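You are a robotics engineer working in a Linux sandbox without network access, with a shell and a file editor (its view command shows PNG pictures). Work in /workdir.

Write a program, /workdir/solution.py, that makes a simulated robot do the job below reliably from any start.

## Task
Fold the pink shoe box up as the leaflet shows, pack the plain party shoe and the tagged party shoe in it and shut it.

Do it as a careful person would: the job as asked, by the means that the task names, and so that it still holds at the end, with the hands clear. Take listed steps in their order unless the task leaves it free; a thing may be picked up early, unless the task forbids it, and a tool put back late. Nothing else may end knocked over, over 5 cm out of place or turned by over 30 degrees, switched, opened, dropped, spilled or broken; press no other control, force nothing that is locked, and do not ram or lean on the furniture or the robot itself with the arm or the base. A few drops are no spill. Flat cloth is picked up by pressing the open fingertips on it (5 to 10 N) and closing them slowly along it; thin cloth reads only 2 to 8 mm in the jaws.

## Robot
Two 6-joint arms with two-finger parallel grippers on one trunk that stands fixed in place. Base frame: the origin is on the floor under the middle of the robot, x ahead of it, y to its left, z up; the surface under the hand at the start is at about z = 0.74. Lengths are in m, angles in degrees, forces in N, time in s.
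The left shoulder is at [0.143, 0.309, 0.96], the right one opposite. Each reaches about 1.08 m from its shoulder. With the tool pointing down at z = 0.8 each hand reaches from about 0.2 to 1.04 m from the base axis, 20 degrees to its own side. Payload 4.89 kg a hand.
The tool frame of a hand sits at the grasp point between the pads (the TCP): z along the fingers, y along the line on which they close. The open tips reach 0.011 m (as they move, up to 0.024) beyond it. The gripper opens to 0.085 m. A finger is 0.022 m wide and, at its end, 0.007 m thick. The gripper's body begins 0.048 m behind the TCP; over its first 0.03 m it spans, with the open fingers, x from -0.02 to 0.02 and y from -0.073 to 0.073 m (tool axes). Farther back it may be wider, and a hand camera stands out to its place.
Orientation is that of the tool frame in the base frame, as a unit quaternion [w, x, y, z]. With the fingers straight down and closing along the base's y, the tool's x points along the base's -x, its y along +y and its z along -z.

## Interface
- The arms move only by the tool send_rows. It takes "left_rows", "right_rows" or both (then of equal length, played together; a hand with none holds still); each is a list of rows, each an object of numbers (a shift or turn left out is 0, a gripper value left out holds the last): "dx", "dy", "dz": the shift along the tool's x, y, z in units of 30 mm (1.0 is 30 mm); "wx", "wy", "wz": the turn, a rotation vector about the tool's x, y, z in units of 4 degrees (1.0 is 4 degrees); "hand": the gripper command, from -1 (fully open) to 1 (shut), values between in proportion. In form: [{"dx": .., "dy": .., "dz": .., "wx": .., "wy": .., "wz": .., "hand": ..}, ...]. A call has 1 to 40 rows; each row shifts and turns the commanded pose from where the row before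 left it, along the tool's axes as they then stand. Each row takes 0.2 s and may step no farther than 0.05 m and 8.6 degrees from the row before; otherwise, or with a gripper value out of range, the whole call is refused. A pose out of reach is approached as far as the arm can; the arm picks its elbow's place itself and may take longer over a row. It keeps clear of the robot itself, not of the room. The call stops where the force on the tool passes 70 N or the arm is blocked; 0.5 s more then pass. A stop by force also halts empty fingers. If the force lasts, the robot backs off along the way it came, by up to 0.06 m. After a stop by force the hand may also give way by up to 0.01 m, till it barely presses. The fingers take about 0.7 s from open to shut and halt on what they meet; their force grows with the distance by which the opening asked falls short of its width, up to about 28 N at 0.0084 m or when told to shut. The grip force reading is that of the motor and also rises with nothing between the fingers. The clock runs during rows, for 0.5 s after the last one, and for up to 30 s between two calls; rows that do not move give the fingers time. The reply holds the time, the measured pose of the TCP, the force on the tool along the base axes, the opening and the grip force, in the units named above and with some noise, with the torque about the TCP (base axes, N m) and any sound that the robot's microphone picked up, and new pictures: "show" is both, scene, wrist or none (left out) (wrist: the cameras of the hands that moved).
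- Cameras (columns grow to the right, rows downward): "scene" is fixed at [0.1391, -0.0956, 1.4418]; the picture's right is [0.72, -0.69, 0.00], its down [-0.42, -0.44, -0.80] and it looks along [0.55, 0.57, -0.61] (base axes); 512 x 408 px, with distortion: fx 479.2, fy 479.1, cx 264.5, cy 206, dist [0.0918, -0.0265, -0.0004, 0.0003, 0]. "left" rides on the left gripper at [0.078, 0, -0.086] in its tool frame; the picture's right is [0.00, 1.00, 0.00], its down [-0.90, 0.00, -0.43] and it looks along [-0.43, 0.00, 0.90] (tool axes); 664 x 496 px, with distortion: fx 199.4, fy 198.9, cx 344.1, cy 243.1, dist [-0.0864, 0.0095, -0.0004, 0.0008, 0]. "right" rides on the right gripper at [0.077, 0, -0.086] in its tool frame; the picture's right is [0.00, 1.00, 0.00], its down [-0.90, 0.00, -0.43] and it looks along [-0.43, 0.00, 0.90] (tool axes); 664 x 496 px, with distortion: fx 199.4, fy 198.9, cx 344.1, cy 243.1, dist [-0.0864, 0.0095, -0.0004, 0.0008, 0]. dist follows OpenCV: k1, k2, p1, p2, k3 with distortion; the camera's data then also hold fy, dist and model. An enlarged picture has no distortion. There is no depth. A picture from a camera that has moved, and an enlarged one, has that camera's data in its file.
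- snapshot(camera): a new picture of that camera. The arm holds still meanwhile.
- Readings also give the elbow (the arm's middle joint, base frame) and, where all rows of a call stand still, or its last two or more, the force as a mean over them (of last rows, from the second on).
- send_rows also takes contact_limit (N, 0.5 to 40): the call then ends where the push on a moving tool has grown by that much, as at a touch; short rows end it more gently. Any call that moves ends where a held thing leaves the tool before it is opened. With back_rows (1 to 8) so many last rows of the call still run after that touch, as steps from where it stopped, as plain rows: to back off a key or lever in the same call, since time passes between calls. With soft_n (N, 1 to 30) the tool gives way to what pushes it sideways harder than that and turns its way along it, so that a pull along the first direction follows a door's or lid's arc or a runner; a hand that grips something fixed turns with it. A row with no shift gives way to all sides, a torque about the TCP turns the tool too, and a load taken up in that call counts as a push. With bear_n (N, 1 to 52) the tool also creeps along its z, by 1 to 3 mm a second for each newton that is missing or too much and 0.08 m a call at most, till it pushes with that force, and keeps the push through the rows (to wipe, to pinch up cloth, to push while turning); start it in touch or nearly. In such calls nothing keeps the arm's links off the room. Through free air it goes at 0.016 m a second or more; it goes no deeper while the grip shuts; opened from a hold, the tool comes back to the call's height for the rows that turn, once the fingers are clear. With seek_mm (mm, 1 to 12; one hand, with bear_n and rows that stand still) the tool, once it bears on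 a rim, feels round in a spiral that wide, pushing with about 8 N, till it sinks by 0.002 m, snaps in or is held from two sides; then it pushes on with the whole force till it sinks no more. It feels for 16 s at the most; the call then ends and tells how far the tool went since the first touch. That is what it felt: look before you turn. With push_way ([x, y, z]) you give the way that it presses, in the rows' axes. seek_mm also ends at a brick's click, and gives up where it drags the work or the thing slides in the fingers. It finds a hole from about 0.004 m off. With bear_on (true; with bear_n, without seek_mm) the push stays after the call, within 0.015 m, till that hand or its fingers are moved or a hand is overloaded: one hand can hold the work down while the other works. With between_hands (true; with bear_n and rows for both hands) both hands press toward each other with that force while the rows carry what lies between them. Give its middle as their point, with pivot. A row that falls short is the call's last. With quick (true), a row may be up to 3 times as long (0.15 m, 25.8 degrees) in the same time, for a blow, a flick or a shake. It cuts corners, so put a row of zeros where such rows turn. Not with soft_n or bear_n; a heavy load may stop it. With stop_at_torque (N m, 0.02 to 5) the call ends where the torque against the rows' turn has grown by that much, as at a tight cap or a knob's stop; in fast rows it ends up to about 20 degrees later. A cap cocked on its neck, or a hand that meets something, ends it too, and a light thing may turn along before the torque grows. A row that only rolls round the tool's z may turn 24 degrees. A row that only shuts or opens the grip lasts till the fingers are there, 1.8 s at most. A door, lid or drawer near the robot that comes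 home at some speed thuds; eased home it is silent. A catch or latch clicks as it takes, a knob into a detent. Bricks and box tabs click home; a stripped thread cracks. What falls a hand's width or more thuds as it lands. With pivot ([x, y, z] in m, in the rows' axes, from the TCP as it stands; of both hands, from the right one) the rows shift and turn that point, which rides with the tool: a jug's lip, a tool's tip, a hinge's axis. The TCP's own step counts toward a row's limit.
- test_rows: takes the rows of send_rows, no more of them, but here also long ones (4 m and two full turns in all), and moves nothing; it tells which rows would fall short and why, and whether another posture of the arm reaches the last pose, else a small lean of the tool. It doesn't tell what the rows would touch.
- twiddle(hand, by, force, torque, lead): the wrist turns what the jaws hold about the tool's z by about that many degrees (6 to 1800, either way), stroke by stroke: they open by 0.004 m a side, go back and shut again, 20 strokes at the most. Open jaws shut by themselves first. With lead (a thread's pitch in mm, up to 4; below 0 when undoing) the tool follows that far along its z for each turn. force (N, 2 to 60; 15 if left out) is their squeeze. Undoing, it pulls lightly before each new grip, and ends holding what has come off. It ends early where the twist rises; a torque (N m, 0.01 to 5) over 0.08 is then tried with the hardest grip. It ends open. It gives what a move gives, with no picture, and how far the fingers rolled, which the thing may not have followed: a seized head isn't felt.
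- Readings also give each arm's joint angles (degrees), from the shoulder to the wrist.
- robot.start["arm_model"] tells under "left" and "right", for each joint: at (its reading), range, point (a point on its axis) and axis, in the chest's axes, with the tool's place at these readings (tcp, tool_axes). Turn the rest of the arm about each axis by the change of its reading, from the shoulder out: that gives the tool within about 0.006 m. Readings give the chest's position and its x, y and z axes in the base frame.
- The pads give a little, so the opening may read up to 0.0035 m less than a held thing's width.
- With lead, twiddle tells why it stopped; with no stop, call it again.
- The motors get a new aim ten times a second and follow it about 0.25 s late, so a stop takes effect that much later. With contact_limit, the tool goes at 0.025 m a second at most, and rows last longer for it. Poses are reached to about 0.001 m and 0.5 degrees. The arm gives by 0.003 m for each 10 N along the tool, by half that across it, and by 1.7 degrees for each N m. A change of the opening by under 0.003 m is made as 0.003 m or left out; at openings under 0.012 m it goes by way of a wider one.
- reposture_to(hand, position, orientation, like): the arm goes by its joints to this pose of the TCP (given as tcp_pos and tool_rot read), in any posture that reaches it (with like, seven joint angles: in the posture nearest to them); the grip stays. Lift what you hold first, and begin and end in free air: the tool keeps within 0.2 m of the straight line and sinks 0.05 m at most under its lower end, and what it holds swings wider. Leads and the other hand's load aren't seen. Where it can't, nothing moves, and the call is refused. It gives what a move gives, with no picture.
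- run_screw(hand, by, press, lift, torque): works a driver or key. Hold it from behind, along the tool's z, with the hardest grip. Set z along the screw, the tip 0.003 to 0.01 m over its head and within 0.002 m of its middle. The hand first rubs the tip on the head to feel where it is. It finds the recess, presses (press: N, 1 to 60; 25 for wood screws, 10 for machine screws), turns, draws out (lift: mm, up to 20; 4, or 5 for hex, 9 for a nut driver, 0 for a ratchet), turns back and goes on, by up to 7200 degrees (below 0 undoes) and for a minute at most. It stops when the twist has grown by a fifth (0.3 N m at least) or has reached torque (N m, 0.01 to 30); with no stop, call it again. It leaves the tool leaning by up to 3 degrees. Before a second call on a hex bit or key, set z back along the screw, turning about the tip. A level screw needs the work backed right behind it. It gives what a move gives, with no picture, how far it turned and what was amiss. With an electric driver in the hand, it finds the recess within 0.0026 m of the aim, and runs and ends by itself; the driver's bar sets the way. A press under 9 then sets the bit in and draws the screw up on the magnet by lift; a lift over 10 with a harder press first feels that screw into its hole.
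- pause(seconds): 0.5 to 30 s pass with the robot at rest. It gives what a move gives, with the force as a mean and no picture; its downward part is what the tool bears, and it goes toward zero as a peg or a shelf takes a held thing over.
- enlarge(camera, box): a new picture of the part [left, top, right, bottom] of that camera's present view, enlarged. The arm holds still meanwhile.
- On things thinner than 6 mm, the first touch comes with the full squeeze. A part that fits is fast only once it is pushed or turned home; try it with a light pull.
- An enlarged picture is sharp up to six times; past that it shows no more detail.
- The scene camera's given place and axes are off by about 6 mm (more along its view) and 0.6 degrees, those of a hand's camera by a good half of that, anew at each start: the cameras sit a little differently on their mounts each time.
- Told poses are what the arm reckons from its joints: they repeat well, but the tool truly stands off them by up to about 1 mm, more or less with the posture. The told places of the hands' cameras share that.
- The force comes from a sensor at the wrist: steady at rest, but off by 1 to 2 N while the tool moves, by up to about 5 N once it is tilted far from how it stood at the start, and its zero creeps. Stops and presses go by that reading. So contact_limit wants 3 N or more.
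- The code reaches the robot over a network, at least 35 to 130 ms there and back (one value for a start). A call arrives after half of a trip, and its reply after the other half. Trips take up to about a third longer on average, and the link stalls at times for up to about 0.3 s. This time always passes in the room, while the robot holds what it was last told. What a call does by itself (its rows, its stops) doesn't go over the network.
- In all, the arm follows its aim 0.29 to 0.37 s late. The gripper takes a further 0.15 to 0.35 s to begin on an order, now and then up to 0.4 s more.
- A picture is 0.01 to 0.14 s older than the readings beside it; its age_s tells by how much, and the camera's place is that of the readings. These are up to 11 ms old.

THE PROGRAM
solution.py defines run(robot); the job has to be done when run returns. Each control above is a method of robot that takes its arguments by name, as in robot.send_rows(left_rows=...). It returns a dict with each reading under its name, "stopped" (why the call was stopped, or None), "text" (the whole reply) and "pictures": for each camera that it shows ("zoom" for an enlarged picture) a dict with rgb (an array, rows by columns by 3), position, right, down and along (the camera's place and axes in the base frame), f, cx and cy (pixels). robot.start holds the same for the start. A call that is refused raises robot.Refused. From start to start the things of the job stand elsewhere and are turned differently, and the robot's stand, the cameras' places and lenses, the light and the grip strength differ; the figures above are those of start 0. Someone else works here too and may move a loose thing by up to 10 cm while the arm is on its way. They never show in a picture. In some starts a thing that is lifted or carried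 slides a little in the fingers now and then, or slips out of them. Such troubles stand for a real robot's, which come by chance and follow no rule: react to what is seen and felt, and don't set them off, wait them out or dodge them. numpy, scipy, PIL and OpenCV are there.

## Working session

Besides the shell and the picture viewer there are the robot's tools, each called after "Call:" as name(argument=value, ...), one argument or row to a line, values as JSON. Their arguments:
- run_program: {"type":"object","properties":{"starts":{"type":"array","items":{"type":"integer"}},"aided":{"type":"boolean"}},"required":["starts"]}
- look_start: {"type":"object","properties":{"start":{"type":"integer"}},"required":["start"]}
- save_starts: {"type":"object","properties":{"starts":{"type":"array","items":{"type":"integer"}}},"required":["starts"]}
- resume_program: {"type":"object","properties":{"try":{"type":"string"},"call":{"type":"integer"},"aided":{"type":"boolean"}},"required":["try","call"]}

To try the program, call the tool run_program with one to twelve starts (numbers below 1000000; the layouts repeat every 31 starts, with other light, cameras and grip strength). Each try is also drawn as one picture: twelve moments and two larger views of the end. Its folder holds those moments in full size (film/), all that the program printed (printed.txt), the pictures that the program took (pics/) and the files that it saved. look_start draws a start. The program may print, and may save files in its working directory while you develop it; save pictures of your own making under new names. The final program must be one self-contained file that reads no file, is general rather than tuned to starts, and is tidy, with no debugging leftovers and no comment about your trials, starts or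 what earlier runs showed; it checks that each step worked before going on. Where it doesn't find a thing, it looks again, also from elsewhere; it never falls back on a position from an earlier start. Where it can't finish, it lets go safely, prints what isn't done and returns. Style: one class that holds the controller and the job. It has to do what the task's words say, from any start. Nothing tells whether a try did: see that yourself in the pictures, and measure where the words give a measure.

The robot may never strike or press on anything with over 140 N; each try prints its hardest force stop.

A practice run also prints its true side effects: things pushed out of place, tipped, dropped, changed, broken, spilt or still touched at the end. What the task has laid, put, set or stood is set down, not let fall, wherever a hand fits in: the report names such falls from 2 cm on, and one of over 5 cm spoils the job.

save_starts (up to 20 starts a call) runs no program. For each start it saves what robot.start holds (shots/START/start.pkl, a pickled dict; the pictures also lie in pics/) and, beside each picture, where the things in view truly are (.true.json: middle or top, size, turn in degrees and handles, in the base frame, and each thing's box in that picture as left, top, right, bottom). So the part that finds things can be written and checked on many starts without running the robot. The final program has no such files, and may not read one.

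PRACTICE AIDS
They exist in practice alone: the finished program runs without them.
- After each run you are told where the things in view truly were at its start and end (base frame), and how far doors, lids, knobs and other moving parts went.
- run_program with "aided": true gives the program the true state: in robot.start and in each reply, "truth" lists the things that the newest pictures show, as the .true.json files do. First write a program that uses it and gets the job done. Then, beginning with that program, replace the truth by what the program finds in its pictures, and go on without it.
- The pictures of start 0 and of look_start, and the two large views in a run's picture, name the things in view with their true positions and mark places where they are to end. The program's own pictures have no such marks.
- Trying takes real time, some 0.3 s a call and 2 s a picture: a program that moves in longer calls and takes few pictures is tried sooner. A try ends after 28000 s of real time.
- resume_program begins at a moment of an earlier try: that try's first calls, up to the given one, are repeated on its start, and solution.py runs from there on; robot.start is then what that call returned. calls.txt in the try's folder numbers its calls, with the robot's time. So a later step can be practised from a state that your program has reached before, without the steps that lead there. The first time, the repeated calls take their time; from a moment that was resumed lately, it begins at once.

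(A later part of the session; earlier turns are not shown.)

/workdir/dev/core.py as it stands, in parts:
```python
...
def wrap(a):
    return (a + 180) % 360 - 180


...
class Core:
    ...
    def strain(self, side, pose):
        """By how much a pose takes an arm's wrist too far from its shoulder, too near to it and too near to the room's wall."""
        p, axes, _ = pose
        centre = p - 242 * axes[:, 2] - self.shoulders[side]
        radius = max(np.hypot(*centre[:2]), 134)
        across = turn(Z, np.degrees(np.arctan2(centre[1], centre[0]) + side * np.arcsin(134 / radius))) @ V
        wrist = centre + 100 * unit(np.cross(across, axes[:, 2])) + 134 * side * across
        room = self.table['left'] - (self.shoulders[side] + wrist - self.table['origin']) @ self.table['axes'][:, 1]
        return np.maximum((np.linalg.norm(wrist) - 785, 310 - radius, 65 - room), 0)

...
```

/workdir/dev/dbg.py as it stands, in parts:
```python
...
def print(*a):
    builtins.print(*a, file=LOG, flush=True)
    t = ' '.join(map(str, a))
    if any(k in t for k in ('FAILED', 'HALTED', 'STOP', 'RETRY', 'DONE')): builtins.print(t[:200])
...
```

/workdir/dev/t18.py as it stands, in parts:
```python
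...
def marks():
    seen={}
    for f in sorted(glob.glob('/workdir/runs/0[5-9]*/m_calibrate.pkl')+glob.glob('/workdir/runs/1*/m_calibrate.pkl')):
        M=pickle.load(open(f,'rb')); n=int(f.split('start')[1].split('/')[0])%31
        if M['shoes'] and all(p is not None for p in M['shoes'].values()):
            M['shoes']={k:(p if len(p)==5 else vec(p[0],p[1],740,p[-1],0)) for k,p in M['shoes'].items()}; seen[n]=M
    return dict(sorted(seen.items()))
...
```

```bash
cd /workdir/dev; cat vision.py
```

```text
#TOP
def mirrored(half):
    return half + [(u, -v) for u, v in half[::-1]]


def dotted(outline, spacing):
    """Points along a polygon, its corners among them, and the way out of it at each."""
    corners = np.array([(u, v, 0.0) for u, v in outline])
    points, outs, winding = [], [], np.cross(corners, np.roll(corners, -1, 0)).sum(0)
    for a, b in zip(corners, np.roll(corners, -1, 0)):
        count = max(1, round(np.linalg.norm(b - a) / spacing))
        points += [*np.linspace(a, b, count, endpoint=False)]
        outs += [unit(np.cross(b - a, winding))] * count
    return np.array(points), np.array(outs)


def blank():
    """For each panel of the flat blank: its parent, a point of its crease, the way out from there, its outline."""
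    panels = {
        'base': (None, (0, 0), U, mirrored([(-69, 108.3), (69, 108.3)])),
        'front': ('base', (-69, 0), -U, mirrored([(-123, 5), (-132, 11), (-132, 105), (-69, 105)])),
        'back': ('base', (69, 0), U, mirrored([(69, 105), (132, 105)])),
        'lid': ('back', (132, 0), U, mirrored([(132, 97), (266.7, 97)])),
        'tuck': ('lid', (266.7, 0), U, mirrored([(266.7, 92), (304, 92), (317.5, 85.5), (323, 72)]))}
    ear = [(71, 105), (71, 165), (75, 169), (113.5, 169), (126.5, 145), (130, 105)]
    wing = [(134.5, 97), (139, 111), (149.5, 124.5), (166, 137.5), (190, 150), (240, 150), (259.5, 97)]
    inner = [(66.3, 178.2), (63.2, 238), (50, 238), (48, 240.8), (24, 240.8), (22, 238)]
    for side, h in HAND.items():
        for name, parent, crease, outline in (
                ('front ear', 'front', 105, [(-u, v) for u, v in ear]),
                ('back ear', 'back', 105, ear),
                ('wing', 'lid', 97, wing),
                ('outer', 'base', 108.3, [(-70.5, 108.3), (-70.5, 171.5), (70.5, 171.5), (70.5, 108.3)]),
                ('top', h + ' outer', 171.5, [(-67, 171.5), (-67, 178.2), (67, 178.2), (67, 171.5)]),
                ('inner', h + ' top', 178.2, inner + [(-u, v) for u, v in inner[::-1]])):
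            panels[f'{h} {name}'] = parent, (0, side * crease), side * V, [(u, side * v) for u, v in outline]
    return panels


def shoe():
    """Points of a shoe that stands on the origin with its toe along x: on its stuffing, on its upper and round it."""
    edge, outs = dotted(mirrored([(-82, 11), (-67, 21), (-13, 21), (10, 26), (42, 29), (70, 21), (85, 9)]), 9)
    height = np.interp(edge[:, :1], (-83, -50, 20, 83), (36, 31, 28, 10)) * Z
    toe = [(x, y, 45 - 0.42 * x) for x in (48, 57, 66, 75) for y in (-12, -4, 4, 12)]
    return {'stuffing': np.array([(x, y, 33) for x in (-70, -61, -52, -43, -34, -27, 15, 22) for y in (-10, -3, 3, 10)]),
            'upper': np.vstack([toe, [(31, y, 30) for y in (-12, -7, 7, 12)], (edge - 3 * outs + 0.7 * height)[::2]]),
            'ring': np.vstack([edge + 4 * outs, edge + 3 * outs + height])}


def sample(image, at):
    at = np.float32(at)
    return cv2.remap(image, at[..., 0], at[..., 1], cv2.INTER_LINEAR)


def climb(score, state, steps, rounds=3):
    """The nearest best of a score, sought along each key with ever shorter steps."""
    best = score(state)
    for scale in 0.5 ** np.arange(rounds):
        for _ in range(15):
            before = best
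            for key, step in steps.items():
                for way in (step, -step):
                    trial = {**state, key: state[key] + way * scale}
                    value = score(trial)
                    if value > best:
                        best, state = value, trial
                        break
            if best == before:
                break
    return state


PANELS, SHOE = blank(), shoe()
EDGES = {name: dotted(panel[3], 5) for name, panel in PANELS.items()}
STARTS = np.cumsum([len(points) for points, _ in EDGES.values()])[:-1]
EARS = np.concatenate([['ear' in name] * len(points) for name, (points, _) in EDGES.items()])


#CLASS
class Vision(Core):
    # Seeing

    def view(self, h, picture):
        """A hand camera's picture with the maps that tell card, table, shoe and gripper apart.

        The grey gripper at the foot of each picture gives the camera's colour cast.
        """
        view = {key: np.array(value) for key, value in picture.items() if key != 'model'}
        sharp = np.float32(picture['rgb'])
        soft = cv2.GaussianBlur(sharp, (0, 0), 1) + 6
        red, green, blue = np.log(soft).transpose(2, 0, 1)
        light, tint, warmth = soft.mean(2), red + blue - 2 * green, red - blue
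        self.greys[h].append(np.median(warmth[-50:, 300:390]))
        warmth -= np.median(self.greys[h])
        pink, glare = (tint > 0.19) & (light > 55), soft.max(2) > 257
        table = (tint < 0.12) & (warmth > 0.22) & (light > 35)
        clear, spread = np.pad(np.ones_like(light)[3:-3, 3:-3], 3), 1.6 * self.width(h)
        slot = 10 + 130 * (spread > 50)
        finger = vec((20 + spread, 10), (60 + spread, 55), (260 + spread, 170), (250 + spread, 270), (0, 270), (0, slot),
                     (0.3 * spread, slot), (0.4 * spread, 10))
        for side in HAND:
            cv2.fillPoly(clear, [np.int32(finger * (side, 1) + (view['cx'], view['cy']))], 0)
        ground = cv2.GaussianBlur(np.float32(np.dstack([pink | table | glare, (pink | table) & ~glare])), (0, 0), 1)
        evidence = np.select([pink, table, glare | (light < 55)], [1, -1, 0], -0.3)
        cut = cv2.morphologyEx(red - green, cv2.MORPH_BLACKHAT, np.ones((7, 7))) - 2.5 / light
        cut = np.clip(cut, 0, 0.08) * (light > 0.8 * cv2.blur(light, (9, 9))) * clear
        return dict(view, hand=h, tint=tint, light=light, magenta=sharp @ np.float32([1, -2, 1]), clear=clear, cut=cut,
                    fair=clear * ~glare, evidence=np.float32(evidence * clear), maps=np.dstack([np.log(light), ground]))

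    def snap(self, h):
        return self.view(h, self.robot.snapshot(camera=h)['pictures'][h])

    def see(self, state, view, points):
        """Where points of the base frame lie in a picture, whose camera sits on its mount as the state has it."""
        mount = vec(*(state.get((view['hand'], i), 0) for i in range(6)))
        axes = np.column_stack([view['right'], view['down'], view['along']])
        local = ((points - 1000 * view['position']) @ axes - mount[:3]) @ cv2.Rodrigues(np.radians(mount[3:]))[0]
        x, y = np.moveaxis(np.clip(local[..., :2] / np.maximum(local[..., 2:], 1), -4, 4), -1, 0)
        k1, k2, p1, p2, k3 = view['dist']
        r2 = x * x + y * y
        g = 1 + r2 * (k1 + r2 * (k2 + r2 * k3))
        x, y = x * g + 2 * p1 * x * y + p2 * (r2 + 2 * x * x), y * g + p1 * (r2 + 2 * y * y) + 2 * p2 * x * y
        return np.stack([view['f'] * x + view['cx'], view['fy'] * y + view['cy']], -1)

    def shape(self, state):
        """The points along the edges of all panels, with the panel's normal and the way out at each."""
        frames = {None: (turn(Z, state['angle']), vec(state['x'], state['y'], TABLE + 1.3))}
        parts = []
        for name, (parent, crease, out, _) in PANELS.items():
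            axes, origin = frames[parent]
            folded = axes @ turn(vec(out[1], -out[0], 0), state[name])
            frames[name] = axes, origin = folded, origin + (axes - folded)[:, :2] @ crease
            points, outs = EDGES[name]
            parts.append([points @ axes.T + origin, np.tile(axes[:, 2], (len(points), 1)), outs @ axes.T])
        return np.concatenate(parts, 1)

    def faces(self, state, view, points, normals):
        """The pixels of the points, taken on that face of the card which looks toward the camera."""
        side = np.sign(((1000 * view['position'] - points) * normals).sum(1, keepdims=True))
        return self.see(state, view, points + 1.3 * side * normals)

    def silhouette(self, view, pixels):
        mask = np.zeros(view['light'].shape, np.uint8)
        for outline in np.split(np.int32(np.round(8 * pixels)), STARTS):
            cv2.fillPoly(mask, [outline], 1, shift=3)
        return mask

    def overlap(self, state, views):
        """How well the box covers what is pink in the pictures, and its ears' edges the grey strips of cut card."""
        points, normals, _ = self.shape(state)
        total = 0
        for view in views:
            pixels = self.faces(state, view, points, normals)
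            mask = self.silhouette(view, pixels)
            total += cv2.mean(view['evidence'], mask)[0] * cv2.countNonZero(mask) + 300 * sample(view['cut'], pixels[None, EARS]).sum()
        return total

    def excess(self, state, views):
        """How many pink pixels lie close beyond the box's outline."""
        points, normals, _ = self.shape(state)
        count = 0
        for view in views:
            beyond = cv2.distanceTransform(1 - self.silhouette(view, self.faces(state, view, points, normals)), cv2.DIST_L2, 3)
            count += ((beyond > 2.5) & (beyond < 12) & (view['evidence'] > 0)).sum()
        return count

    def match(self, state, view, reach):
        """The outline points where the card is seen to end, the pixels and normals there, and how many should be seen."""
        points, normals, outs = self.shape(state)
        pixels, ahead, beyond = (self.faces(state, view, points + step, normals) for step in (0, np.cross(normals, outs), outs))
        across = (ahead - pixels)[:, ::-1] * (1, -1)
        across *= np.sign(((beyond - pixels) * across).sum(1, keepdims=True)) / (np.linalg.norm(across, axis=1, keepdims=True) + 1e-9)
        near = pixels[:, None] + vec(-2.5, 2.5, 4)[:, None] * across[:, None]
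        due = (sample(self.silhouette(view, pixels), near) == (1, 0, 0)).all(1) & (sample(view['fair'], near)[:, 0] > 0.9)
        due &= sample(view['maps'], near)[:, 0, 2] > 0.5
        offsets = np.arange(-reach - 3, reach + 3.1, 0.5)
        magenta, tint, light = (sample(view[key], pixels[:, None] + offsets[:, None] * across[:, None])
                                for key in ('magenta', 'tint', 'light'))
        fall = (magenta[:, 4:-8] + magenta[:, 5:-7] - magenta[:, 7:-5] - magenta[:, 8:-4]) / (light[:, :-12] + 1)
        fall *= (tint[:, :-12] > 0.14) & (tint[:, 12:] < 0.55 * tint[:, :-12]) & (light[:, :-12] > 45) & (light[:, 12:] > 0)
        offsets = offsets[6:-6]
        peak = offsets[np.argmax(fall * (1 - 0.4 * np.abs(offsets) / reach), 1)]
        weights = np.maximum(fall - 0.5 * fall.max(1, keepdims=True), 0) * (np.abs(offsets - peak[:, None]) < 2)
        found = np.flatnonzero(due & (fall.max(1) > 0.15) & (weights.sum(1) > 0) & (np.abs(peak) < reach))
        offset = weights[found] @ offsets / weights[found].sum(1)
        return found, pixels[found] + offset[:, None] * across[found], across[found], due.sum()

    def refine(self, state, views, spread):
        """Fit the outline to the edges seen; spread tells how far each free key may be off.

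        Returns the state, and for each picture how many outline points lie on an edge and how many should.
        """
        spread = {**spread, **{(view['hand'], 'blur'): 0.5 for view in views}}
        sigma, first = vec(*spread.values()), vec(*(state.get(key, 0) for key in spread))
        x = first.copy()
        for reach in (9, 6, 4, 3, 3):
            matches = [self.match(state, view, reach) for view in views]

            def misfit(x):
                trial = {**state, **dict(zip(spread, x))}
                points, normals, _ = self.shape(trial)
                return [((self.faces(trial, view, points[found], normals[found]) - pixels) * across).sum(1)
                        + trial[view['hand'], 'blur'] for view, (found, pixels, across, _) in zip(views, matches)]
            errors = np.concatenate(misfit(x))
            slopes = np.column_stack([(np.concatenate(misfit(x + step)) - errors) * 20 for step in 0.05 * np.eye(len(x))])
            change = np.zeros(len(x))
            for _ in range(5):
                weighted = slopes.T / (2 + 2 * ((errors + slopes @ change) / (0.25 * reach)) ** 2)
                change = -np.linalg.solve(weighted @ slopes + np.diag(sigma ** -2), weighted @ errors + (x - first) / sigma ** 2)
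            x += change
            state = {**state, **dict(zip(spread, x))}
        return state, np.array([((np.abs(errors) < 1.2).sum(), due) for errors, (*_, due) in zip(misfit(x), matches)])

    def locate(self, views, scans=(), wide=False):
        """The box's state that fits the pictures, with the named panels tried at all angles, or None."""
        def score(state):
            return self.overlap(state, views) - 0.5 * sum(abs(state[name] - self.state[name]) for name in PANELS)
        steps = dict(x=16, y=16, angle=6)
        offsets = [(u, v, a) for u in (-70, 0, 70) for v in (-70, 0, 70) for a in (-25, 0, 25)] if wide else [(0, 0, 0)]
        state = max((climb(score, {**self.state, **{key: self.state[key] + d for key, d in zip(PLACE, offset)}}, steps, 2)
                     for offset in offsets), key=score)
        for _ in range(2):
            for name in scans:
                angles = range(-60, 133, 4) if 'ear' in name else range(0, 121 if name in ('front', 'back') else 91, 3)
                state = max([state] + [{**state, name: angle} for angle in angles], key=score)
            state = climb(score, state, {**steps, **dict.fromkeys(sorted(self.loose), 8)})
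        state, counts = self.refine(state, views, {**dict.fromkeys(PLACE, 10), **dict.fromkeys(sorted(self.loose), 5)})
        seen, due = counts.sum(0)
        self.note(views, scans, state, counts)
        return state if seen > max(130, 0.45 * due) else None

    def look(self, *scans):
        """Find the box anew with the hands that are free; where that fails, look from other places."""
        free = [h for h in HANDS if h not in self.busy]
        for nudge in (vec(-40, 0, 40), vec(80, 0, 0), vec(-40, 0, -40), None):
            views = [self.snap(h) for h in free]
            state = self.locate(views, scans) or self.locate(views, scans, wide=True)
            if state:
                self.state = state
                return views
            if nudge is None:
                raise RuntimeError('the box cannot be made out')
            for h in free:
                self.shift(h, nudge, wait=2)

    def shoe_pixels(self, view, places, points):
        """Where points of a shoe lie in a picture, for each place (x, y, z of its sole's middle, heading, pitch)."""
        axes = Rotation.from_euler('ZY', places[:, 3:], degrees=True).inv().as_matrix()
        return self.see(self.state, view, points @ axes + places[:, None, :3])

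    def shoe_score(self, views, places, quorum, stride=1):
        """How well a shoe fits the pictures at each place: light stuffing, a dark upper, card or table round it.

        A place that is in view in fewer pictures than the quorum scores less.
        """
        total = count = 0
        for view in views:
            clear = view['clear'].copy()
            if self.packed is not None:
                pixels = self.shoe_pixels(view, self.in_base([self.packed]), SHOE['ring'])
                cv2.fillConvexPoly(clear, cv2.convexHull(np.int32(pixels)), 0)
            means, weight = [], 1
            for points in SHOE.values():
                at = self.shoe_pixels(view, places, points[::stride])
                seen = sample(clear, at)[..., None] + 1e-4
                means.append((sample(view['maps'], at) * seen).sum(1).T / seen.sum((1, 2)))
                weight = np.minimum(weight, np.clip(2.5 * seen.mean((1, 2)) - 1, 0, 1))
            stuffing, upper, ring = means
            fit = np.clip(stuffing[0] - upper[0], -1, 1.1) + 1.4 * ring[1] - 1.2 * upper[1] - stuffing[2]
            total, count = total + weight * fit, count + weight
        return total / np.maximum(count, quorum)

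    def find_shoe(self, views, places, least, level=True):
        """The place at which a shoe fits best, searched from the places given, or None."""
        both = (-1, 0, 1)
        quorum, off_level = (0.7, [0]) if level else (0.75 * len(views), both)
        scores = np.concatenate([self.shoe_score(views, part, quorum, 3) for part in np.array_split(places, len(places) // 5000 + 1)])
        steps = np.array([*product(both, both, off_level, both, off_level)]) * (1, 1, 1, 0.8, 0.8)
        places = places[np.argsort(scores)[-12:]]
        for size in (8, 8, 4, 4, 4, 2, 2, 1, 1):
            trials = places[:, None] + size * steps
            scores = self.shoe_score(views, trials.reshape(-1, 5), quorum).reshape(len(places), -1)
            places = trials[range(len(places)), scores.argmax(1)]
        best = scores.max(1).argmax()
        self.note_shoe(views, scores.max(), places[best])
        return places[best] if scores.max() > least else None

    def in_base(self, places):
        places = np.array(places, float)
        return np.column_stack([places[:, :3] @ self.axes.T + self.origin, places[:, 3:] + (self.state['angle'], 0)])

    def in_box(self, place):
        return vec(*(place[:3] - self.origin) @ self.axes, wrap(place[3] - self.state['angle']), place[4])

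    def survey(self, views):
        """Find the edges of the table, as distances from the blank along the table's own axes."""
        way = np.arange(-700, 700, 5.0)
        grid = np.dstack([*np.meshgrid(way, way), np.zeros((len(way),) * 2)])
        votes = sum(sample(view['fair'] * (view['maps'][..., 2] - 0.5), self.see(self.state, view, grid + self.origin))
                    for view in views)

        def score(edges):
            u, v, _ = np.moveaxis(grid @ turn(Z, edges['angle']), -1, 0)
            depth = np.minimum(np.minimum(u - edges['front'], edges['back'] - u), np.minimum(v - edges['right'], edges['left'] - v))
            return (np.clip(depth / 5 + 0.5, 0, 1) * votes).sum()
        edges = dict(angle=self.state['angle'], front=-120, back=300, left=300, right=-300)
        for _ in range(2):
            edges = climb(score, edges, {**dict.fromkeys(edges, 32), 'angle': 6}, 4)
        self.table = dict(edges, origin=self.origin, axes=turn(Z, edges['angle']))

    def table_places(self, side):
        """Places for a shoe all over the table on a side of the box."""
        table = self.table
        spots = np.array([*product(np.arange(table['front'], 380, 16), np.arange(table['right'], table['left'], 16), [0])])
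        spots = spots @ table['axes'].T + table['origin']
        return np.array([(*spot, heading, 0) for spot in spots if side * (spot - self.origin) @ self.axes[:, 1] > 120
                         for heading in range(0, 360, 20)])

    def find_blank(self, views):
        """The blank's rough place, tried from all over the reach of the arms."""
        def score(state):
            return self.overlap(state, views)
        trials = sorted(({**self.state, 'x': x, 'y': y, 'angle': a} for x in range(400, 900, 80)
                         for y in range(-480, 561, 80) for a in range(-90, 91, 30)), key=score)
        return max((climb(score, trial, dict(x=32, y=32, angle=12), 4) for trial in trials[-6:]), key=score)

    def calibrate(self):
        """Find the blank, and from it how the hand cameras truly sit on their mounts; then the table and the shoes."""
        mounts = {(h, i): sigma for h in HANDS for i, sigma in enumerate((2, 2, 5, 0.3, 0.3, 0.3))}
        views = [self.view(h, self.now['pictures'][h]) for h in HANDS]
        for _ in range(3):
            self.state = self.find_blank(views)
            self.park(1, -1)
            views = [self.snap(h) for h in HANDS]
            self.state = self.find_blank(views)
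            for side, h in HAND.items():
                for azimuth in (100, 180, 260):
                    axes = tool(camera=azimuth - self.state['angle'])
                    self.move({h: self.viewpoint(side, vec(50, 60 * side, 180) - 60 * axes[:, 0], axes)}, wait=2, strict=False)
                    views.append(self.snap(h))
                self.park(side)
            state, counts = self.refine(self.state, views, {**dict.fromkeys(PLACE, 20), **mounts})
            self.note(views, (), state, counts)
            if (counts[:, 0] > 0.6 * counts[:, 1]).all():
                self.state = state
                self.survey(views)
                for side in HAND:
                    self.shoes[side] = self.find_shoe(views, self.table_places(side), 0.9)
                return
            views = [self.snap(h) for h in HANDS]
        raise RuntimeError('the flat blank cannot be made out')
```

```bash
cd /workdir/dev; cat dbg.py mk.py final.py t18.py
```

```text
#END
import pickle
np.set_printoptions(precision=1, suppress=True, linewidth=220)
SHORT = {'front wall': 'front', 'back wall': 'back', 'lid': 'lid', 'tuck flap': 'tuck'}
for _h in HANDS:
    SHORT.update({f'{_h} {a}': f'{_h} {b}' for a, b in (('front ear',) * 2, ('back ear',) * 2, ('lid wing', 'wing'), ('outer wall', 'outer'), ('wall top', 'top'), ('inner wall', 'inner'))})
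def abbr(n): return ''.join(w[0] for w in n.split()).upper()
import builtins
LOG = open('log.txt', 'w')
def print(*a):
    builtins.print(*a, file=LOG, flush=True)
    t = ' '.join(map(str, a))
    if any(k in t for k in ('FAILED', 'HALTED', 'STOP', 'RETRY', 'DONE')): builtins.print(t[:200])
class Spy:
    def __init__(s, robot): s.r = robot; s.start = robot.start; s.n = 0; s.Refused = robot.Refused; s.truth = {}; s.take(robot.start)
    def take(s, rep):
        t = rep.get('truth') or []
        for x in (t['things'] if isinstance(t, dict) else t): s.truth[x['name']] = dict(x, n=s.n)
    def __getattr__(s, k):
        f = getattr(s.r, k)
        def g(**kw):
            out = f(**kw); s.n += 1; s.take(out); return out
        return g
class Debug:
    verbose = False; angs = False
    def fresh(s): return {k: t for k, t in s.robot.truth.items() if t['n'] >= s.robot.n - 1}
    def true_state(s):
        out = {}
        for k, t in s.fresh().items():
            if k == 'pink shoe box': out.update(x=1000 * t['centre'][0], y=1000 * t['centre'][1], angle=t['yaw'] + 90)
            elif k[14:] in SHORT and 'now' in t: out[SHORT[k[14:]]] = t['now']
        return out
    def view(s, h, picture):
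        v = super().view(h, picture); v['raw'] = picture; v['width'] = s.width(h); return v
    def keep(s, views, **kw):
        raw = [(v['hand'], v.get('width', 85), dict(v['raw'], rgb=cv2.imencode('.png', v['raw']['rgb'])[1])) for v in views]
        pickle.dump(dict(views=raw, prior=s.state, loose=s.loose, busy=s.busy, table=s.table, shoes=s.shoes, packed=s.packed, greys=s.greys, truth=s.true_state(), things=s.fresh(), **kw), open(f"{'s' if 'place' in kw else 'b'}_{s.robot.n:03d}.pkl", 'wb'))
    def note(s, views, scans, state, counts):
        t = s.true_state(); out = f'[{s.robot.n}] look {counts[:, 0].sum()}/{counts[:, 1].sum()} min{(counts[:, 0] / (counts[:, 1] + 1)).min():.2f}'
        out += f" d{s.axes.T[:2, :2] @ vec(state['x'] - s.state['x'], state['y'] - s.state['y'])}"
        if 'x' in t: out += f" ERR{s.axes.T[:2, :2] @ vec(state['x'] - t['x'], state['y'] - t['y'])} {state['angle'] - t['angle']:.1f}"
        out += ''.join(f" {abbr(k)}={state[k]:.0f}" + (f'({t[k]:.0f})' if k in t else '') for k in sorted(s.loose | set(scans)) if k in scans or abs(state[k] - t.get(k, state[k])) > 8)
        print(' '.join(out.split())); s.keep(views, scans=scans, state=state)
    def note_shoe(s, views, score, place):
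        out = f'[{s.robot.n}] shoe {score:.2f} {s.in_box(place)}'
        for k, t in s.fresh().items():
            e = turn(Z, t['yaw']).T @ (place[:3] + turn(Z, place[3]) @ turn(V, place[4]) @ (20 * Z) - 1000 * vec(*t['centre'])) if 'party shoe' in k else None
            if e is not None and np.abs(e).max() < 50: out += f" ERR{k[:5]}{e} {wrap(place[3] - t['yaw']):.0f} t{t['tilt']}"
        print(' '.join(out.split())); s.keep(views, place=place)
    def move(s, paths, *a, tag='', **kw):
        n = s.clicks
        if 'right' in s.table:
            for h, ps in paths.items():
                side = 1 if h == 'left' else -1; worst = (999,)
                for p, R, _ in ps if isinstance(ps, list) else [ps]:
                    W = p - 242 * R[:, 2]; x, y, _ = W - vec(60, 420 * side, 0)
                    o = turn(Z, np.degrees(np.arctan2(y, x) + side * np.arcsin(134 / np.hypot(x, y)))) @ V
                    w = (W + 100 * unit(np.cross(o, R[:, 2])) + 127 * side * o - s.table['origin']) @ s.table['axes']
                    beyond = s.table['right'] - w[1]
                    c = s.table['left'] - w[1] if side > 0 else min(max(60 - beyond, w[2] - 64, s.table['front'] + 270 - w[0]), max(240 - beyond, w[2] - 156, s.table['front'] + 270 - w[0]))
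                    worst = min(worst, (round(c), tuple(w.round().tolist())))
                if worst[0] < (70 if side > 0 else 90): print(f'[{s.robot.n}] NEAR {h}', *worst)
        try: super().move(paths, *a, **kw)
        except Halted:
            s.say('HALTED'); raise
        if s.clicks > n: tag += ' CLICK'
        if tag or ((s.now['stopped'] or 'short by' in s.now['text']) and 'contact_limit' not in kw) or s.verbose: s.say(tag, paths)
    def say(s, tag, hs=HANDS):
        out = f"[{s.robot.n}] {tag}"
        for h in hs:
            if s.tip(h)[2] > 260: continue
            e = s.axes.T @ (s.measured(h)[0] - s.aim[h][0])
            out += f" |{h[0]} {s.tip(h).round()} F{s.force(h).round()} w{s.width(h):.1f}" + (f" err{e.round()}" if np.abs(e).max() > 2.5 else '')
        if s.now['stopped']: out += ' STOP ' + str(s.now['stopped'])[8:230]
        for l in s.now['text'].split('\n'):
            if 'sound' in l or 'heard' in l or 'short' in l or 'reach' in l: out += ' ## ' + l[:150]
        print(' '.join(out.replace('. ', ' ').replace('.]', ']').split()))
    def ang(s, tag=''):
        if not s.angs: return
        s.robot.snapshot(camera='scene'); t = s.true_state(); out = ''
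        if 'x' in t: out = f"box{s.axes.T[:2, :2] @ vec(t['x'] - s.state['x'], t['y'] - s.state['y'])} {t['angle'] - s.state['angle']:.0f}"
        print('   T', tag, out, ' '.join(f'{abbr(k)}={v:.0f}' for k, v in sorted(t.items()) if k not in PLACE and abs(v - s.state[k]) > 2.5))
    def achieve(s, step, done, failure):
        def check():
            ok = done()
            if not ok: print(f'[{s.robot.n}] RETRY', failure)
            return ok
        super().achieve(step, check, failure)
    def shoe_truth(s, tag=''):
        print('   S', tag, *[f"{k[:5]}{((1000 * vec(*x['centre']) - s.origin) @ s.axes).round()} h{wrap(x['yaw'] - s.state['angle']):.0f} t{x['tilt']} z{x['foot_top_z']}" for k, x in s.fresh().items() if 'party' in k])
    def heights(s):
        if not s.angs: return
        s.robot.snapshot(camera='scene'); t = s.fresh()
        print('   H', *[f"{abbr(k[14:]) or 'base'}{((1000 * vec(*x['centre']) - s.origin) @ s.axes).round()}{x.get('now', '')}" for k, x in t.items() if k[14:] in ('', 'tuck flap', 'lid', 'right lid wing', 'front wall', 'back wall', 'left inner wall') and 'pink' in k], f'w{s.width("left"):.1f}')
    def mark(s, tag):
        print(f'=== {tag} [{s.robot.n}] t={s.now["clock"]:.0f}')
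        pickle.dump(dict(state=s.state, loose=s.loose, busy=s.busy, table=s.table, shoes=s.shoes, packed=s.packed, greys=s.greys), open(f'm_{tag}.pkl', 'wb'))
"""mk.py [RUN MARK] <<body : builds a dev solution.py"""
import sys,pickle,re
def parts():
    top=cls=''
    for f in ('core','vision','steps'):
        a,b=open(f'/workdir/dev/{f}.py').read().split('#CLASS\n'); top+=a.replace('#TOP\n',''); cls+=b+'\n\n'
    return top,cls
def source(): return ''.join(parts())
if __name__=='__main__':
    import numpy as np
    s=source()+open('/workdir/dev/dbg.py').read()+'class J(Debug, Steps): pass\ndef run(robot):\n    d = J(Spy(robot))\n'
    if len(sys.argv)>2:
        s+=f"    d.__dict__.update(pickle.loads({open(f'/workdir/runs/{sys.argv[1]}/m_{sys.argv[2]}.pkl','rb').read()!r}))\n"
    body=sys.stdin.read() or "for step in 'calibrate walls right_side left_side shoes_in shut'.split():\n    getattr(d, step)(); d.mark(step)\nprint('DONE')\n"
    s+='    try:\n'+''.join('        '+l+'\n' for l in body.splitlines())+'    except RuntimeError as e:\n        print("FAILED", e); d.mark("failed")\n'
    open('/workdir/solution.py','w').write(s); compile(s,'s','exec')
"final.py : builds the tidy solution.py"
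import re,ast
from mk import parts
top,cls=parts()
cls=re.sub(r"class (Vision|Steps)\(\w+\):\n","",cls).replace('class Core:\n','class BoxPacker:\n    """The controller and the job."""\n\n')
out=[]
for l in cls.split('\n'):
    l=re.sub(r"; (self\.(say|ang|heights|shoe_truth)|print)\(.*$","",l)
    if re.match(r"\s*(self\.(note|note_shoe|say|ang|heights)\(|print\((f'lifted|'arrange))",l): continue
    out.append(l)
cls='\n'.join(out)
cls=re.sub(r"    def carry\(.*?\n\n","",cls,flags=re.S)
cls=re.sub(r"self\.carry\(h, (.*)\)\n",r"self.move({h: \1}, step=20, wait=2, retries=0)\n",cls)
cls=re.sub(r"\n{3,}","\n\n",cls).rstrip()+"\n\n\ndef run(robot):\n    BoxPacker(robot).work()\n"
s=re.sub(r"\n{4,}","\n\n\n",top)+cls
ast.parse(s); open('/workdir/solution.py','w').write(s); open('/workdir/dev/final_solution.py','w').write(s)
print(len(s.split('\n')),'lines; longest',max(map(len,s.split('\n')))); print([l.strip()[:60] for l in s.split('\n') if 'print' in l or '; self' in l])
"dry run of the whole job on the surveyed layouts: placements and margins"
from kin import *
S=stages()
class Plan(Dry):
    def slide(s,goal,depth): s.state.update({k:goal[k] for k in PLACE})
    def look(s,*a): return []
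    def achieve(s,step,*a):
        n=step.__name__
        if n=='raise_front':
            s.robot.place(s); s.robot.rows.clear(); step(); r=s.robot.rows
            S['front']=np.array([[(h[0]-s.origin)@s.axes for h in row] for row in r])[::2],np.array([[s.axes.T@h[1] for h in row] for row in r])[::2]
        k={'raise_front':'front','raise_back':'back','close_lid':'shut'}.get(n)
        if k: s.rep(k)
    def rep(s,k,extra=''):
        g=[s.state[j] for j in PLACE]; m=margins(S[k],*g,s.table); m.pop('arms') if m['arms']>25 else 0
        s.out.append(f"{k}({g[0]:.0f},{g[1]:.0f},{g[2]:.0f}){extra} "+' '.join(f'{k}={v:.0f}' for k,v in m.items() if v<(10 if k[:2] in('j6','be','wa') else 20)))
    def build_side(s,side): s.rep(HAND[side])
    def pack(s,side,u,h):
        place=s.in_box(s.shoes.pop(side)); lean,cant=s.stance(side,place)
        s.out.append(f'{HAND[side][0]}shoe{lean}/{cant}')
        s.robot.place(s); s.robot.rows.clear(); s.thick=42; s.hover_over=lambda side,place:(s.move({HAND[side]:s.holding(place+(0,0,50,0,0),tool(-lean,-cant),80,60)}),(place,lean,cant))[1]
        s.stow(side,place,u,h); s.thick=3; r=s.robot.rows
        seq=np.array([[(h[0]-s.origin)@s.axes for h in row] for row in r])[::2],np.array([[s.axes.T@h[1] for h in row] for row in r])[::2]
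        m=margins(seq,*[s.state[j] for j in PLACE],s.table); s.out[-1]+=' '+' '.join(f'{k}={v:.0f}' for k,v in m.items() if v<(10 if k[:2] in('j6','be','wa') else 20))
def plan(state,table,shoes):
    r=Rec(); d=Plan.__new__(Plan); d.thick=3; Steps.__init__(d,r); d.state.update(state); d.table=table; d.shoes=dict(shoes); d.out=[]; r.place(d)
    for st in (d.walls,d.right_side,d.left_side,d.shoes_in,d.shut): st()
    return '| '.join(d.out)
def marks():
    seen={}
    for f in sorted(glob.glob('/workdir/runs/0[5-9]*/m_calibrate.pkl')+glob.glob('/workdir/runs/1*/m_calibrate.pkl')):
        M=pickle.load(open(f,'rb')); n=int(f.split('start')[1].split('/')[0])%31
        if M['shoes'] and all(p is not None for p in M['shoes'].values()):
            M['shoes']={k:(p if len(p)==5 else vec(p[0],p[1],740,p[-1],0)) for k,p in M['shoes'].items()}; seen[n]=M
    return dict(sorted(seen.items()))
if __name__=='__main__':
    for n,M in marks().items(): print(n,plan(M['state'],M['table'],M['shoes']))
```

```bash
cd /workdir/dev; cat kin.py; time python3 t18.py
```

```text
"vectorised reach model and recorded pose sequences per stage (box frame)"
from data import *
ST=start(10)
class Rec:
    class Refused(Exception): pass
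    def __init__(s): s.start=ST; s.rows=[]; s.tag=''; s.stop=None
    def place(s,d):
        s.p={};s.R={};s.g={}
        for side,h in HAND.items(): s.p[h],s.R[h],s.g[h]=d.lookout(side); d.aim[h]=s.p[h],s.R[h]; d.gap[h]=0
        d.now=s.reply()
    def reply(s,stopped=None,text=''):
        r={'stopped':stopped,'text':text,'clock':0}
        for h in HANDS:
            x,y,z,w=Rotation.from_matrix(s.R[h]).as_quat(); r.update({h+'_tcp_pos':s.p[h]/1000,h+'_tool_rot':[w,x,y,z],h+'_gripper_width':s.g[h]/1000,h+'_force':[0,0,0]})
        return r
    def pause(s,seconds): return s.reply()
    def send_rows(s,left_rows=None,right_rows=None,**o):
        rows={h:r for h,r in (('left',left_rows),('right',right_rows)) if r}
        for i in range(len(next(iter(rows.values())))):
            for h,r in rows.items():
                g=lambda *k:vec(*[r[i].get(x,0) for x in k])
                s.p[h]=s.p[h]+s.R[h]@g('dx','dy','dz')*30; s.R[h]=s.R[h]@Rotation.from_rotvec(g('wx','wy','wz')*4,degrees=True).as_matrix()
                if 'hand' in r[i]: s.g[h]=(1-r[i]['hand'])*42.5
            s.rows.append([(s.p[h].copy(),s.R[h].copy(),s.g[h]) for h in HANDS])
        return s.reply(text='click' if 'bear_n' in o else '')
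class Dry(Steps):
    def say(s,*a,**k): pass
    ang=heights=shoe_truth=say
    def snap(s,h): return None
    def locate(s,*a,**k): return s.state
    def find_shoe(s,views,places,*a,**k): return None
    def excess(s,*a): return 0
    def hover_over(s,side,place): return place,s.lean,0
    def width(s,h):
        w=super().width(h); return w or s.thick
NS['print']=lambda *a,**k:None
def record(f,**state):
    r=Rec(); d=Dry.__new__(Dry); d.thick=3; d.lean=0; Steps.__init__(d,r); d.state.update(x=600,y=0,angle=-30,**state); r.place(d); f(d)
    P=np.array([[(h[0]-d.origin)@d.axes for h in row] for row in r.rows]); R=np.array([[d.axes.T@h[1] for h in row] for row in r.rows])
    keep=[0]
    for i in range(1,len(P)):
        if np.abs(P[i]-P[keep[-1]]).max()>15 or np.abs(R[i]-R[keep[-1]]).max()>.07: keep.append(i)
    return P[keep],R[keep]
def un(v): return v/np.linalg.norm(v,axis=-1,keepdims=True)
def arm(side,p,R):
    b=vec(60,420*side,960); z=R[:,:,2]; x=R[:,:,0]; y=R[:,:,1]; W=p-242*z; d=W-b; r=np.hypot(d[:,0],d[:,1])
    phi=np.arctan2(d[:,1],d[:,0])+side*np.arcsin(np.minimum(134/r,1)); f=np.stack([np.cos(phi),np.sin(phi),0*phi],1); o=np.cross(Z,f)
    a5=-un(np.cross(o,z)); w2=W-100*a5; w1=w2+127*side*o
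    rho=((w2-b)*f).sum(1); hh=w2[:,2]-960; L=np.hypot(rho,hh); Lc=np.clip(L,40,816.9)
    al=np.arctan2(hh,rho)+np.arccos(np.clip((425**2+Lc**2-392**2)/(2*425*Lc),-1,1))
    e=b+425*(np.cos(al)[:,None]*f+np.sin(al)[:,None]*Z); sh=b-138*side*o; e0=e-138*side*o; el=e-7*side*o
    caps=[(sh,e0,58),(e0,el,62),(el,w1,45),(w1+40*side*o,w2,48),(w2,W,45),(W-40*z,W+160*z,45),(p-70*z-45*y,p-70*z+45*y,22),(p-100*z,p-100*z+85*x,22),(p-50*z,p+15*z,14)]
    t=np.linspace(0,1,5)[:,None,None]
    pts=np.concatenate([a+t*(c-a) for a,c,_ in caps]).transpose(1,0,2); rad=np.repeat([c[2] for c in caps],5)
    j6=np.degrees(np.arctan2((x*np.cross(z,-a5)).sum(1),(x*-a5).sum(1))); j6=np.degrees(np.unwrap(np.radians(j6)))
    return pts,rad,dict(far=(817-L).min(),near=(r-280).min(),j6=175-np.abs(j6).max())
def margins(seq,x,y,a,table=None,arms=True):
    P,R=seq; B=turn(Z,a); P=P@B.T+vec(x,y,740); R=B@R; out={}; C=[]
    for i,(side,h) in enumerate(HAND.items()):
        pts,rad,m=arm(side,P[:,i],R[:,i]); C.append(pts[:,10:]); out.update({k+h[0].upper():v for k,v in m.items()})
        if table:
            q=(pts-table['origin'])@table['axes']
            if side>0: out['wall']=(table['left']-q[...,1]-rad).min()
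            else:
                bey=table['right']-q[...,1]; fr=table['front']+270-q[...,0]
                out['bench']=(np.minimum(np.maximum(np.maximum(60-bey,q[...,2]-64),fr),np.maximum(np.maximum(240-bey,q[...,2]-156),fr))-rad).min()
    if arms: out['arms']=(np.linalg.norm(C[0][:,:,None]-C[1][:,None],axis=-1)-rad[10:,None]-rad[10:]).min()
    return out
def shoe_stage(side,u,hgt,lean):
    def f(d):
        d.thick=42; d.lean=lean; d.move({HAND[side]:d.holding((40,side*255,12,0,0),tool(-lean))}); d.robot.rows.clear(); d.stow(side,vec(40,side*255,0,0,0),u,hgt); d.park(side)
    return f
def side_stage(side):
    def f(d):
        for end in (1,-1): d.fold_ear(side,end,'lid')
        d.fold_side(side)
    return f
def pinch(d): d.let_go(*d.pinch_front()); d.park(1)
def shut(d): d.fold_tuck(); d.close_lid(); d.is_shut.__func__; 
def stages():
    S=dict(front=record(lambda d:d.raise_front()),pinch=record(pinch,front=88),back=record(lambda d:d.raise_back(),front=88),
      right=record(side_stage(-1)),left=record(side_stage(1)),spread=record(lambda d:d.push_back()),shut=record(shut))
    for lean in (0,30): S[f'plain{lean}']=record(shoe_stage(1,-5,0,lean)); S[f'tag{lean}']=record(shoe_stage(-1,-29,8,lean))
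    return S
def fmt(m): return ' '.join(f'{k}={v:.0f}' for k,v in m.items() if v<(25 if k[:2]=='j6' else 50))
def table_of(run): return pickle.load(open(f'/workdir/runs/{run}/m_calibrate.pkl','rb'))
if __name__=='__main__':
    S=stages(); T=table_of('065_start15')['table']
    for k,g in dict(front=(630,35,-30),pinch=(630,35,-30),back=(630,10,-45),right=(640,0,-46),left=(590,-20,-22),plain0=(620,0,-42),plain30=(620,0,-42),spread=(620,0,-42),tag0=(620,0,-42),shut=(575,-10,-22)).items():
        print(k,len(S[k][0]),fmt(margins(S[k],*g,T)))
    T=table_of('068_start0')['table']
    for k in S: print('0',k,fmt(margins(S[k],549,478,2,T)))
0 front(549,476,2) | back(537,470,-26) farR=15 bench=-26| right(549,353,-47) | left(579,323,-23) | lshoe0/0 | rshoe20/0 | shut(579,317,-29) 
1 front(677,-87,-19) | back(638,-63,-44) | right(674,-27,-46) | left(626,-75,-22) | lshoe45/0 farL=-9 wall=6| rshoe0/0 | shut(638,-63,-22) 
2 front(628,-84,-40) | back(622,-6,-46) | right(643,-12,-40) | left(589,-39,-22) wall=6| lshoe45/5 wall=-9| rshoe0/0 | shut(601,-27,-22) 
3 front(615,1,-71) | back(615,19,-45) | right(654,-11,-44) | left(591,-20,-22) | lshoe0/0 | rshoe0/0 | shut(597,-23,-23) 
4 front(564,-63,-32) | back(615,9,-45) | right(621,6,-36) | left(576,-30,-22) wall=6| lshoe15/0 | rshoe0/0 | shut(597,-21,-24) 
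5 front(692,69,-65) | back(632,27,-43) | right(632,27,-43) bench=5| left(590,-21,-22) | lshoe40/0 | rshoe0/0 | shut(596,-15,-26) 
6 front(691,47,-58) | back(637,35,-44) | right(637,35,-44) | left(589,-19,-22) | lshoe5/5 | rshoe0/0 | shut(598,-22,-24) 
7 front(691,-4,-54) | back(646,14,-45) | right(646,14,-45) | left(610,-22,-22) | lshoe40/0 | rshoe0/0 | shut(613,-19,-22) 
8 front(700,-57,-28) | back(667,-33,-45) | right(667,-33,-45) | left(622,-78,-22) | lshoe30/5 wall=-2| rshoe0/0 | shut(640,-60,-22) 
9 front(674,-140,-59) | back(674,-92,-44) | right(683,-83,-44) | left(641,-125,-22) wall=9| lshoe45/0 | rshoe0/0 | shut(665,-101,-22) 
10 front(660,-12,-36) | back(633,0,-45) | right(651,0,-46) | left(609,-24,-22) | lshoe25/0 wall=0| rshoe0/0 | shut(609,-24,-22) 
11 front(535,-46,-26) | back(589,26,-45) | right(619,14,-36) | left(586,-34,-22) wall=4| lshoe0/5 | rshoe0/0 | shut(595,-28,-23) 
12 front(665,12,-66) | back(632,0,-45) bench=10| right(650,0,-46) | left(596,-33,-22) | lshoe45/0 | rshoe0/0 | shut(608,-21,-22) 
13 front(665,-37,-59) | back(641,11,-45) | right(641,11,-45) | left(605,-25,-22) | lshoe40/0 | rshoe0/0 | shut(602,-25,-22) 
14 front(704,85,-53) | back(632,31,-44) | right(632,31,-44) bench=8| left(590,-20,-22) | lshoe30/0 | rshoe0/0 | shut(599,-20,-23) 
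15 front(628,34,-30) | back(649,61,-23) | right(712,34,-15) | left(613,4,-23) | lshoe25/0 | rshoe0/0 | shut(598,-20,-24) 
real	0m5.886s
user	0m5.871s
sys	0m0.183s
```

```bash
cd /workdir/dev; sed -i 's/65 - room), 0)/76 - room), 0)/' core.py; python3 t18.py; grep -h NEAR ../runs/06[0-5]*/log.txt | grep left | sort -k4 -n | head -12
```

```text
0 front(549,476,2) | back(537,470,-26) farR=15 bench=-26| right(549,353,-47) | left(579,323,-23) | lshoe0/0 | rshoe20/0 | shut(579,317,-29) 
1 front(677,-87,-19) | back(638,-63,-44) | right(674,-27,-46) | left(626,-75,-22) | lshoe45/0 farL=-9 wall=6| rshoe0/0 | shut(638,-63,-22) 
2 front(628,-84,-40) | back(622,-6,-46) | right(643,-12,-40) | left(589,-39,-22) wall=6| lshoe40/10 | rshoe0/0 | shut(601,-27,-22) 
3 front(615,1,-71) | back(615,19,-45) | right(654,-11,-44) | left(591,-20,-22) | lshoe0/0 | rshoe0/0 | shut(597,-23,-23) 
4 front(564,-63,-32) | back(615,9,-45) | right(621,6,-36) | left(576,-30,-22) wall=6| lshoe15/0 | rshoe0/0 | shut(597,-21,-24) 
5 front(692,69,-65) | back(632,27,-43) | right(632,27,-43) bench=5| left(590,-21,-22) | lshoe40/0 | rshoe0/0 | shut(596,-15,-26) 
6 front(691,47,-58) | back(637,35,-44) | right(637,35,-44) | left(589,-19,-22) | lshoe5/5 | rshoe0/0 | shut(598,-22,-24) 
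7 front(691,-4,-54) | back(646,14,-45) | right(646,14,-45) | left(610,-22,-22) | lshoe40/0 | rshoe0/0 | shut(613,-19,-22) 
8 front(700,-57,-28) | back(667,-33,-45) | right(667,-33,-45) | left(622,-78,-22) | lshoe25/5 wall=5| rshoe0/0 | shut(640,-60,-22) 
9 front(674,-140,-59) | back(674,-92,-44) | right(683,-83,-44) | left(641,-125,-22) wall=9| lshoe45/0 | rshoe0/0 | shut(665,-101,-22) 
10 front(660,-12,-36) | back(633,0,-45) | right(651,0,-46) | left(609,-24,-22) | lshoe20/5 | rshoe0/0 | shut(609,-24,-22) 
11 front(535,-46,-26) | back(589,26,-45) | right(619,14,-36) | left(586,-34,-22) wall=4| lshoe0/5 | rshoe0/0 | shut(595,-28,-23) 
12 front(665,12,-66) | back(632,0,-45) bench=10| right(650,0,-46) | left(596,-33,-22) | lshoe45/0 | rshoe0/0 | shut(608,-21,-22) 
13 front(665,-37,-59) | back(641,11,-45) | right(641,11,-45) | left(596,-34,-22) | lshoe40/0 | rshoe0/0 | shut(602,-25,-22) 
14 front(704,85,-53) | back(632,31,-44) | right(632,31,-44) bench=8| left(590,-20,-22) | lshoe30/0 | rshoe0/0 | shut(599,-20,-23) 
15 front(628,34,-30) | back(649,61,-23) | right(712,34,-15) | left(613,4,-23) | lshoe25/0 | rshoe0/0 | shut(598,-20,-24) 
```

```bash
cd /workdir/dev; grep -l NEAR ../runs/*/log.txt | head -30; grep -h "NEAR left" ../runs/*/log.txt | sort -k4 -n | head; python3 - <<'EOF'
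from t18 import *
for n,M in marks().items():
    t=M['table']; o=t['origin']; ax=t['axes']
    p=M['shoes'][1]
    q=(p[:3]-o)@ax
    print(n,'left edge dist from base origin',round(o@ax[:,1]+t['left']),'angle',round(t['angle'],1),'shoe',p[:2].round(),'hd',round(wrap(p[3]-t['angle'])),'to wall',round(t['left']-q[1]))
EOF
```

```text
0 left edge dist from base origin 936 angle -0.0 shoe [744. 729.] hd 22 to wall 207
1 left edge dist from base origin 887 angle -44.8 shoe [1012.  -59.] hd -19 to wall 216
2 left edge dist from base origin 852 angle -45.8 shoe [969. -60.] hd -25 to wall 199
3 left edge dist from base origin 901 angle -45.7 shoe [886. 153.] hd 5 to wall 159
4 left edge dist from base origin 844 angle -45.2 shoe [924. -12.] hd 1 to wall 196
5 left edge dist from base origin 997 angle -45.4 shoe [1021.   92.] hd -10 to wall 205
6 left edge dist from base origin 977 angle -43.9 shoe [958. 218.] hd -28 to wall 156
7 left edge dist from base origin 947 angle -45.6 shoe [998.  18.] hd -15 to wall 221
8 left edge dist from base origin 879 angle -44.2 shoe [977.  41.] hd -25 to wall 168
9 left edge dist from base origin 843 angle -45.1 shoe [ 974. -114.] hd -6 to wall 232
10 left edge dist from base origin 943 angle -45.5 shoe [976. 120.] hd -25 to wall 162
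11 left edge dist from base origin 846 angle -45.0 shoe [896.  80.] hd -42 to wall 156
12 left edge dist from base origin 945 angle -45.3 shoe [1020.  -12.] hd 24 to wall 229
13 left edge dist from base origin 894 angle -45.2 shoe [978. -61.] hd -1 to wall 242
14 left edge dist from base origin 952 angle -45.9 shoe [1003.   85.] hd -7 to wall 173
15 left edge dist from base origin 935 angle -44.3 shoe [989.  71.] hd -4 to wall 194
```

```bash
cd /workdir; python3 dev/mk.py </dev/null
```

```text
(no output)
```

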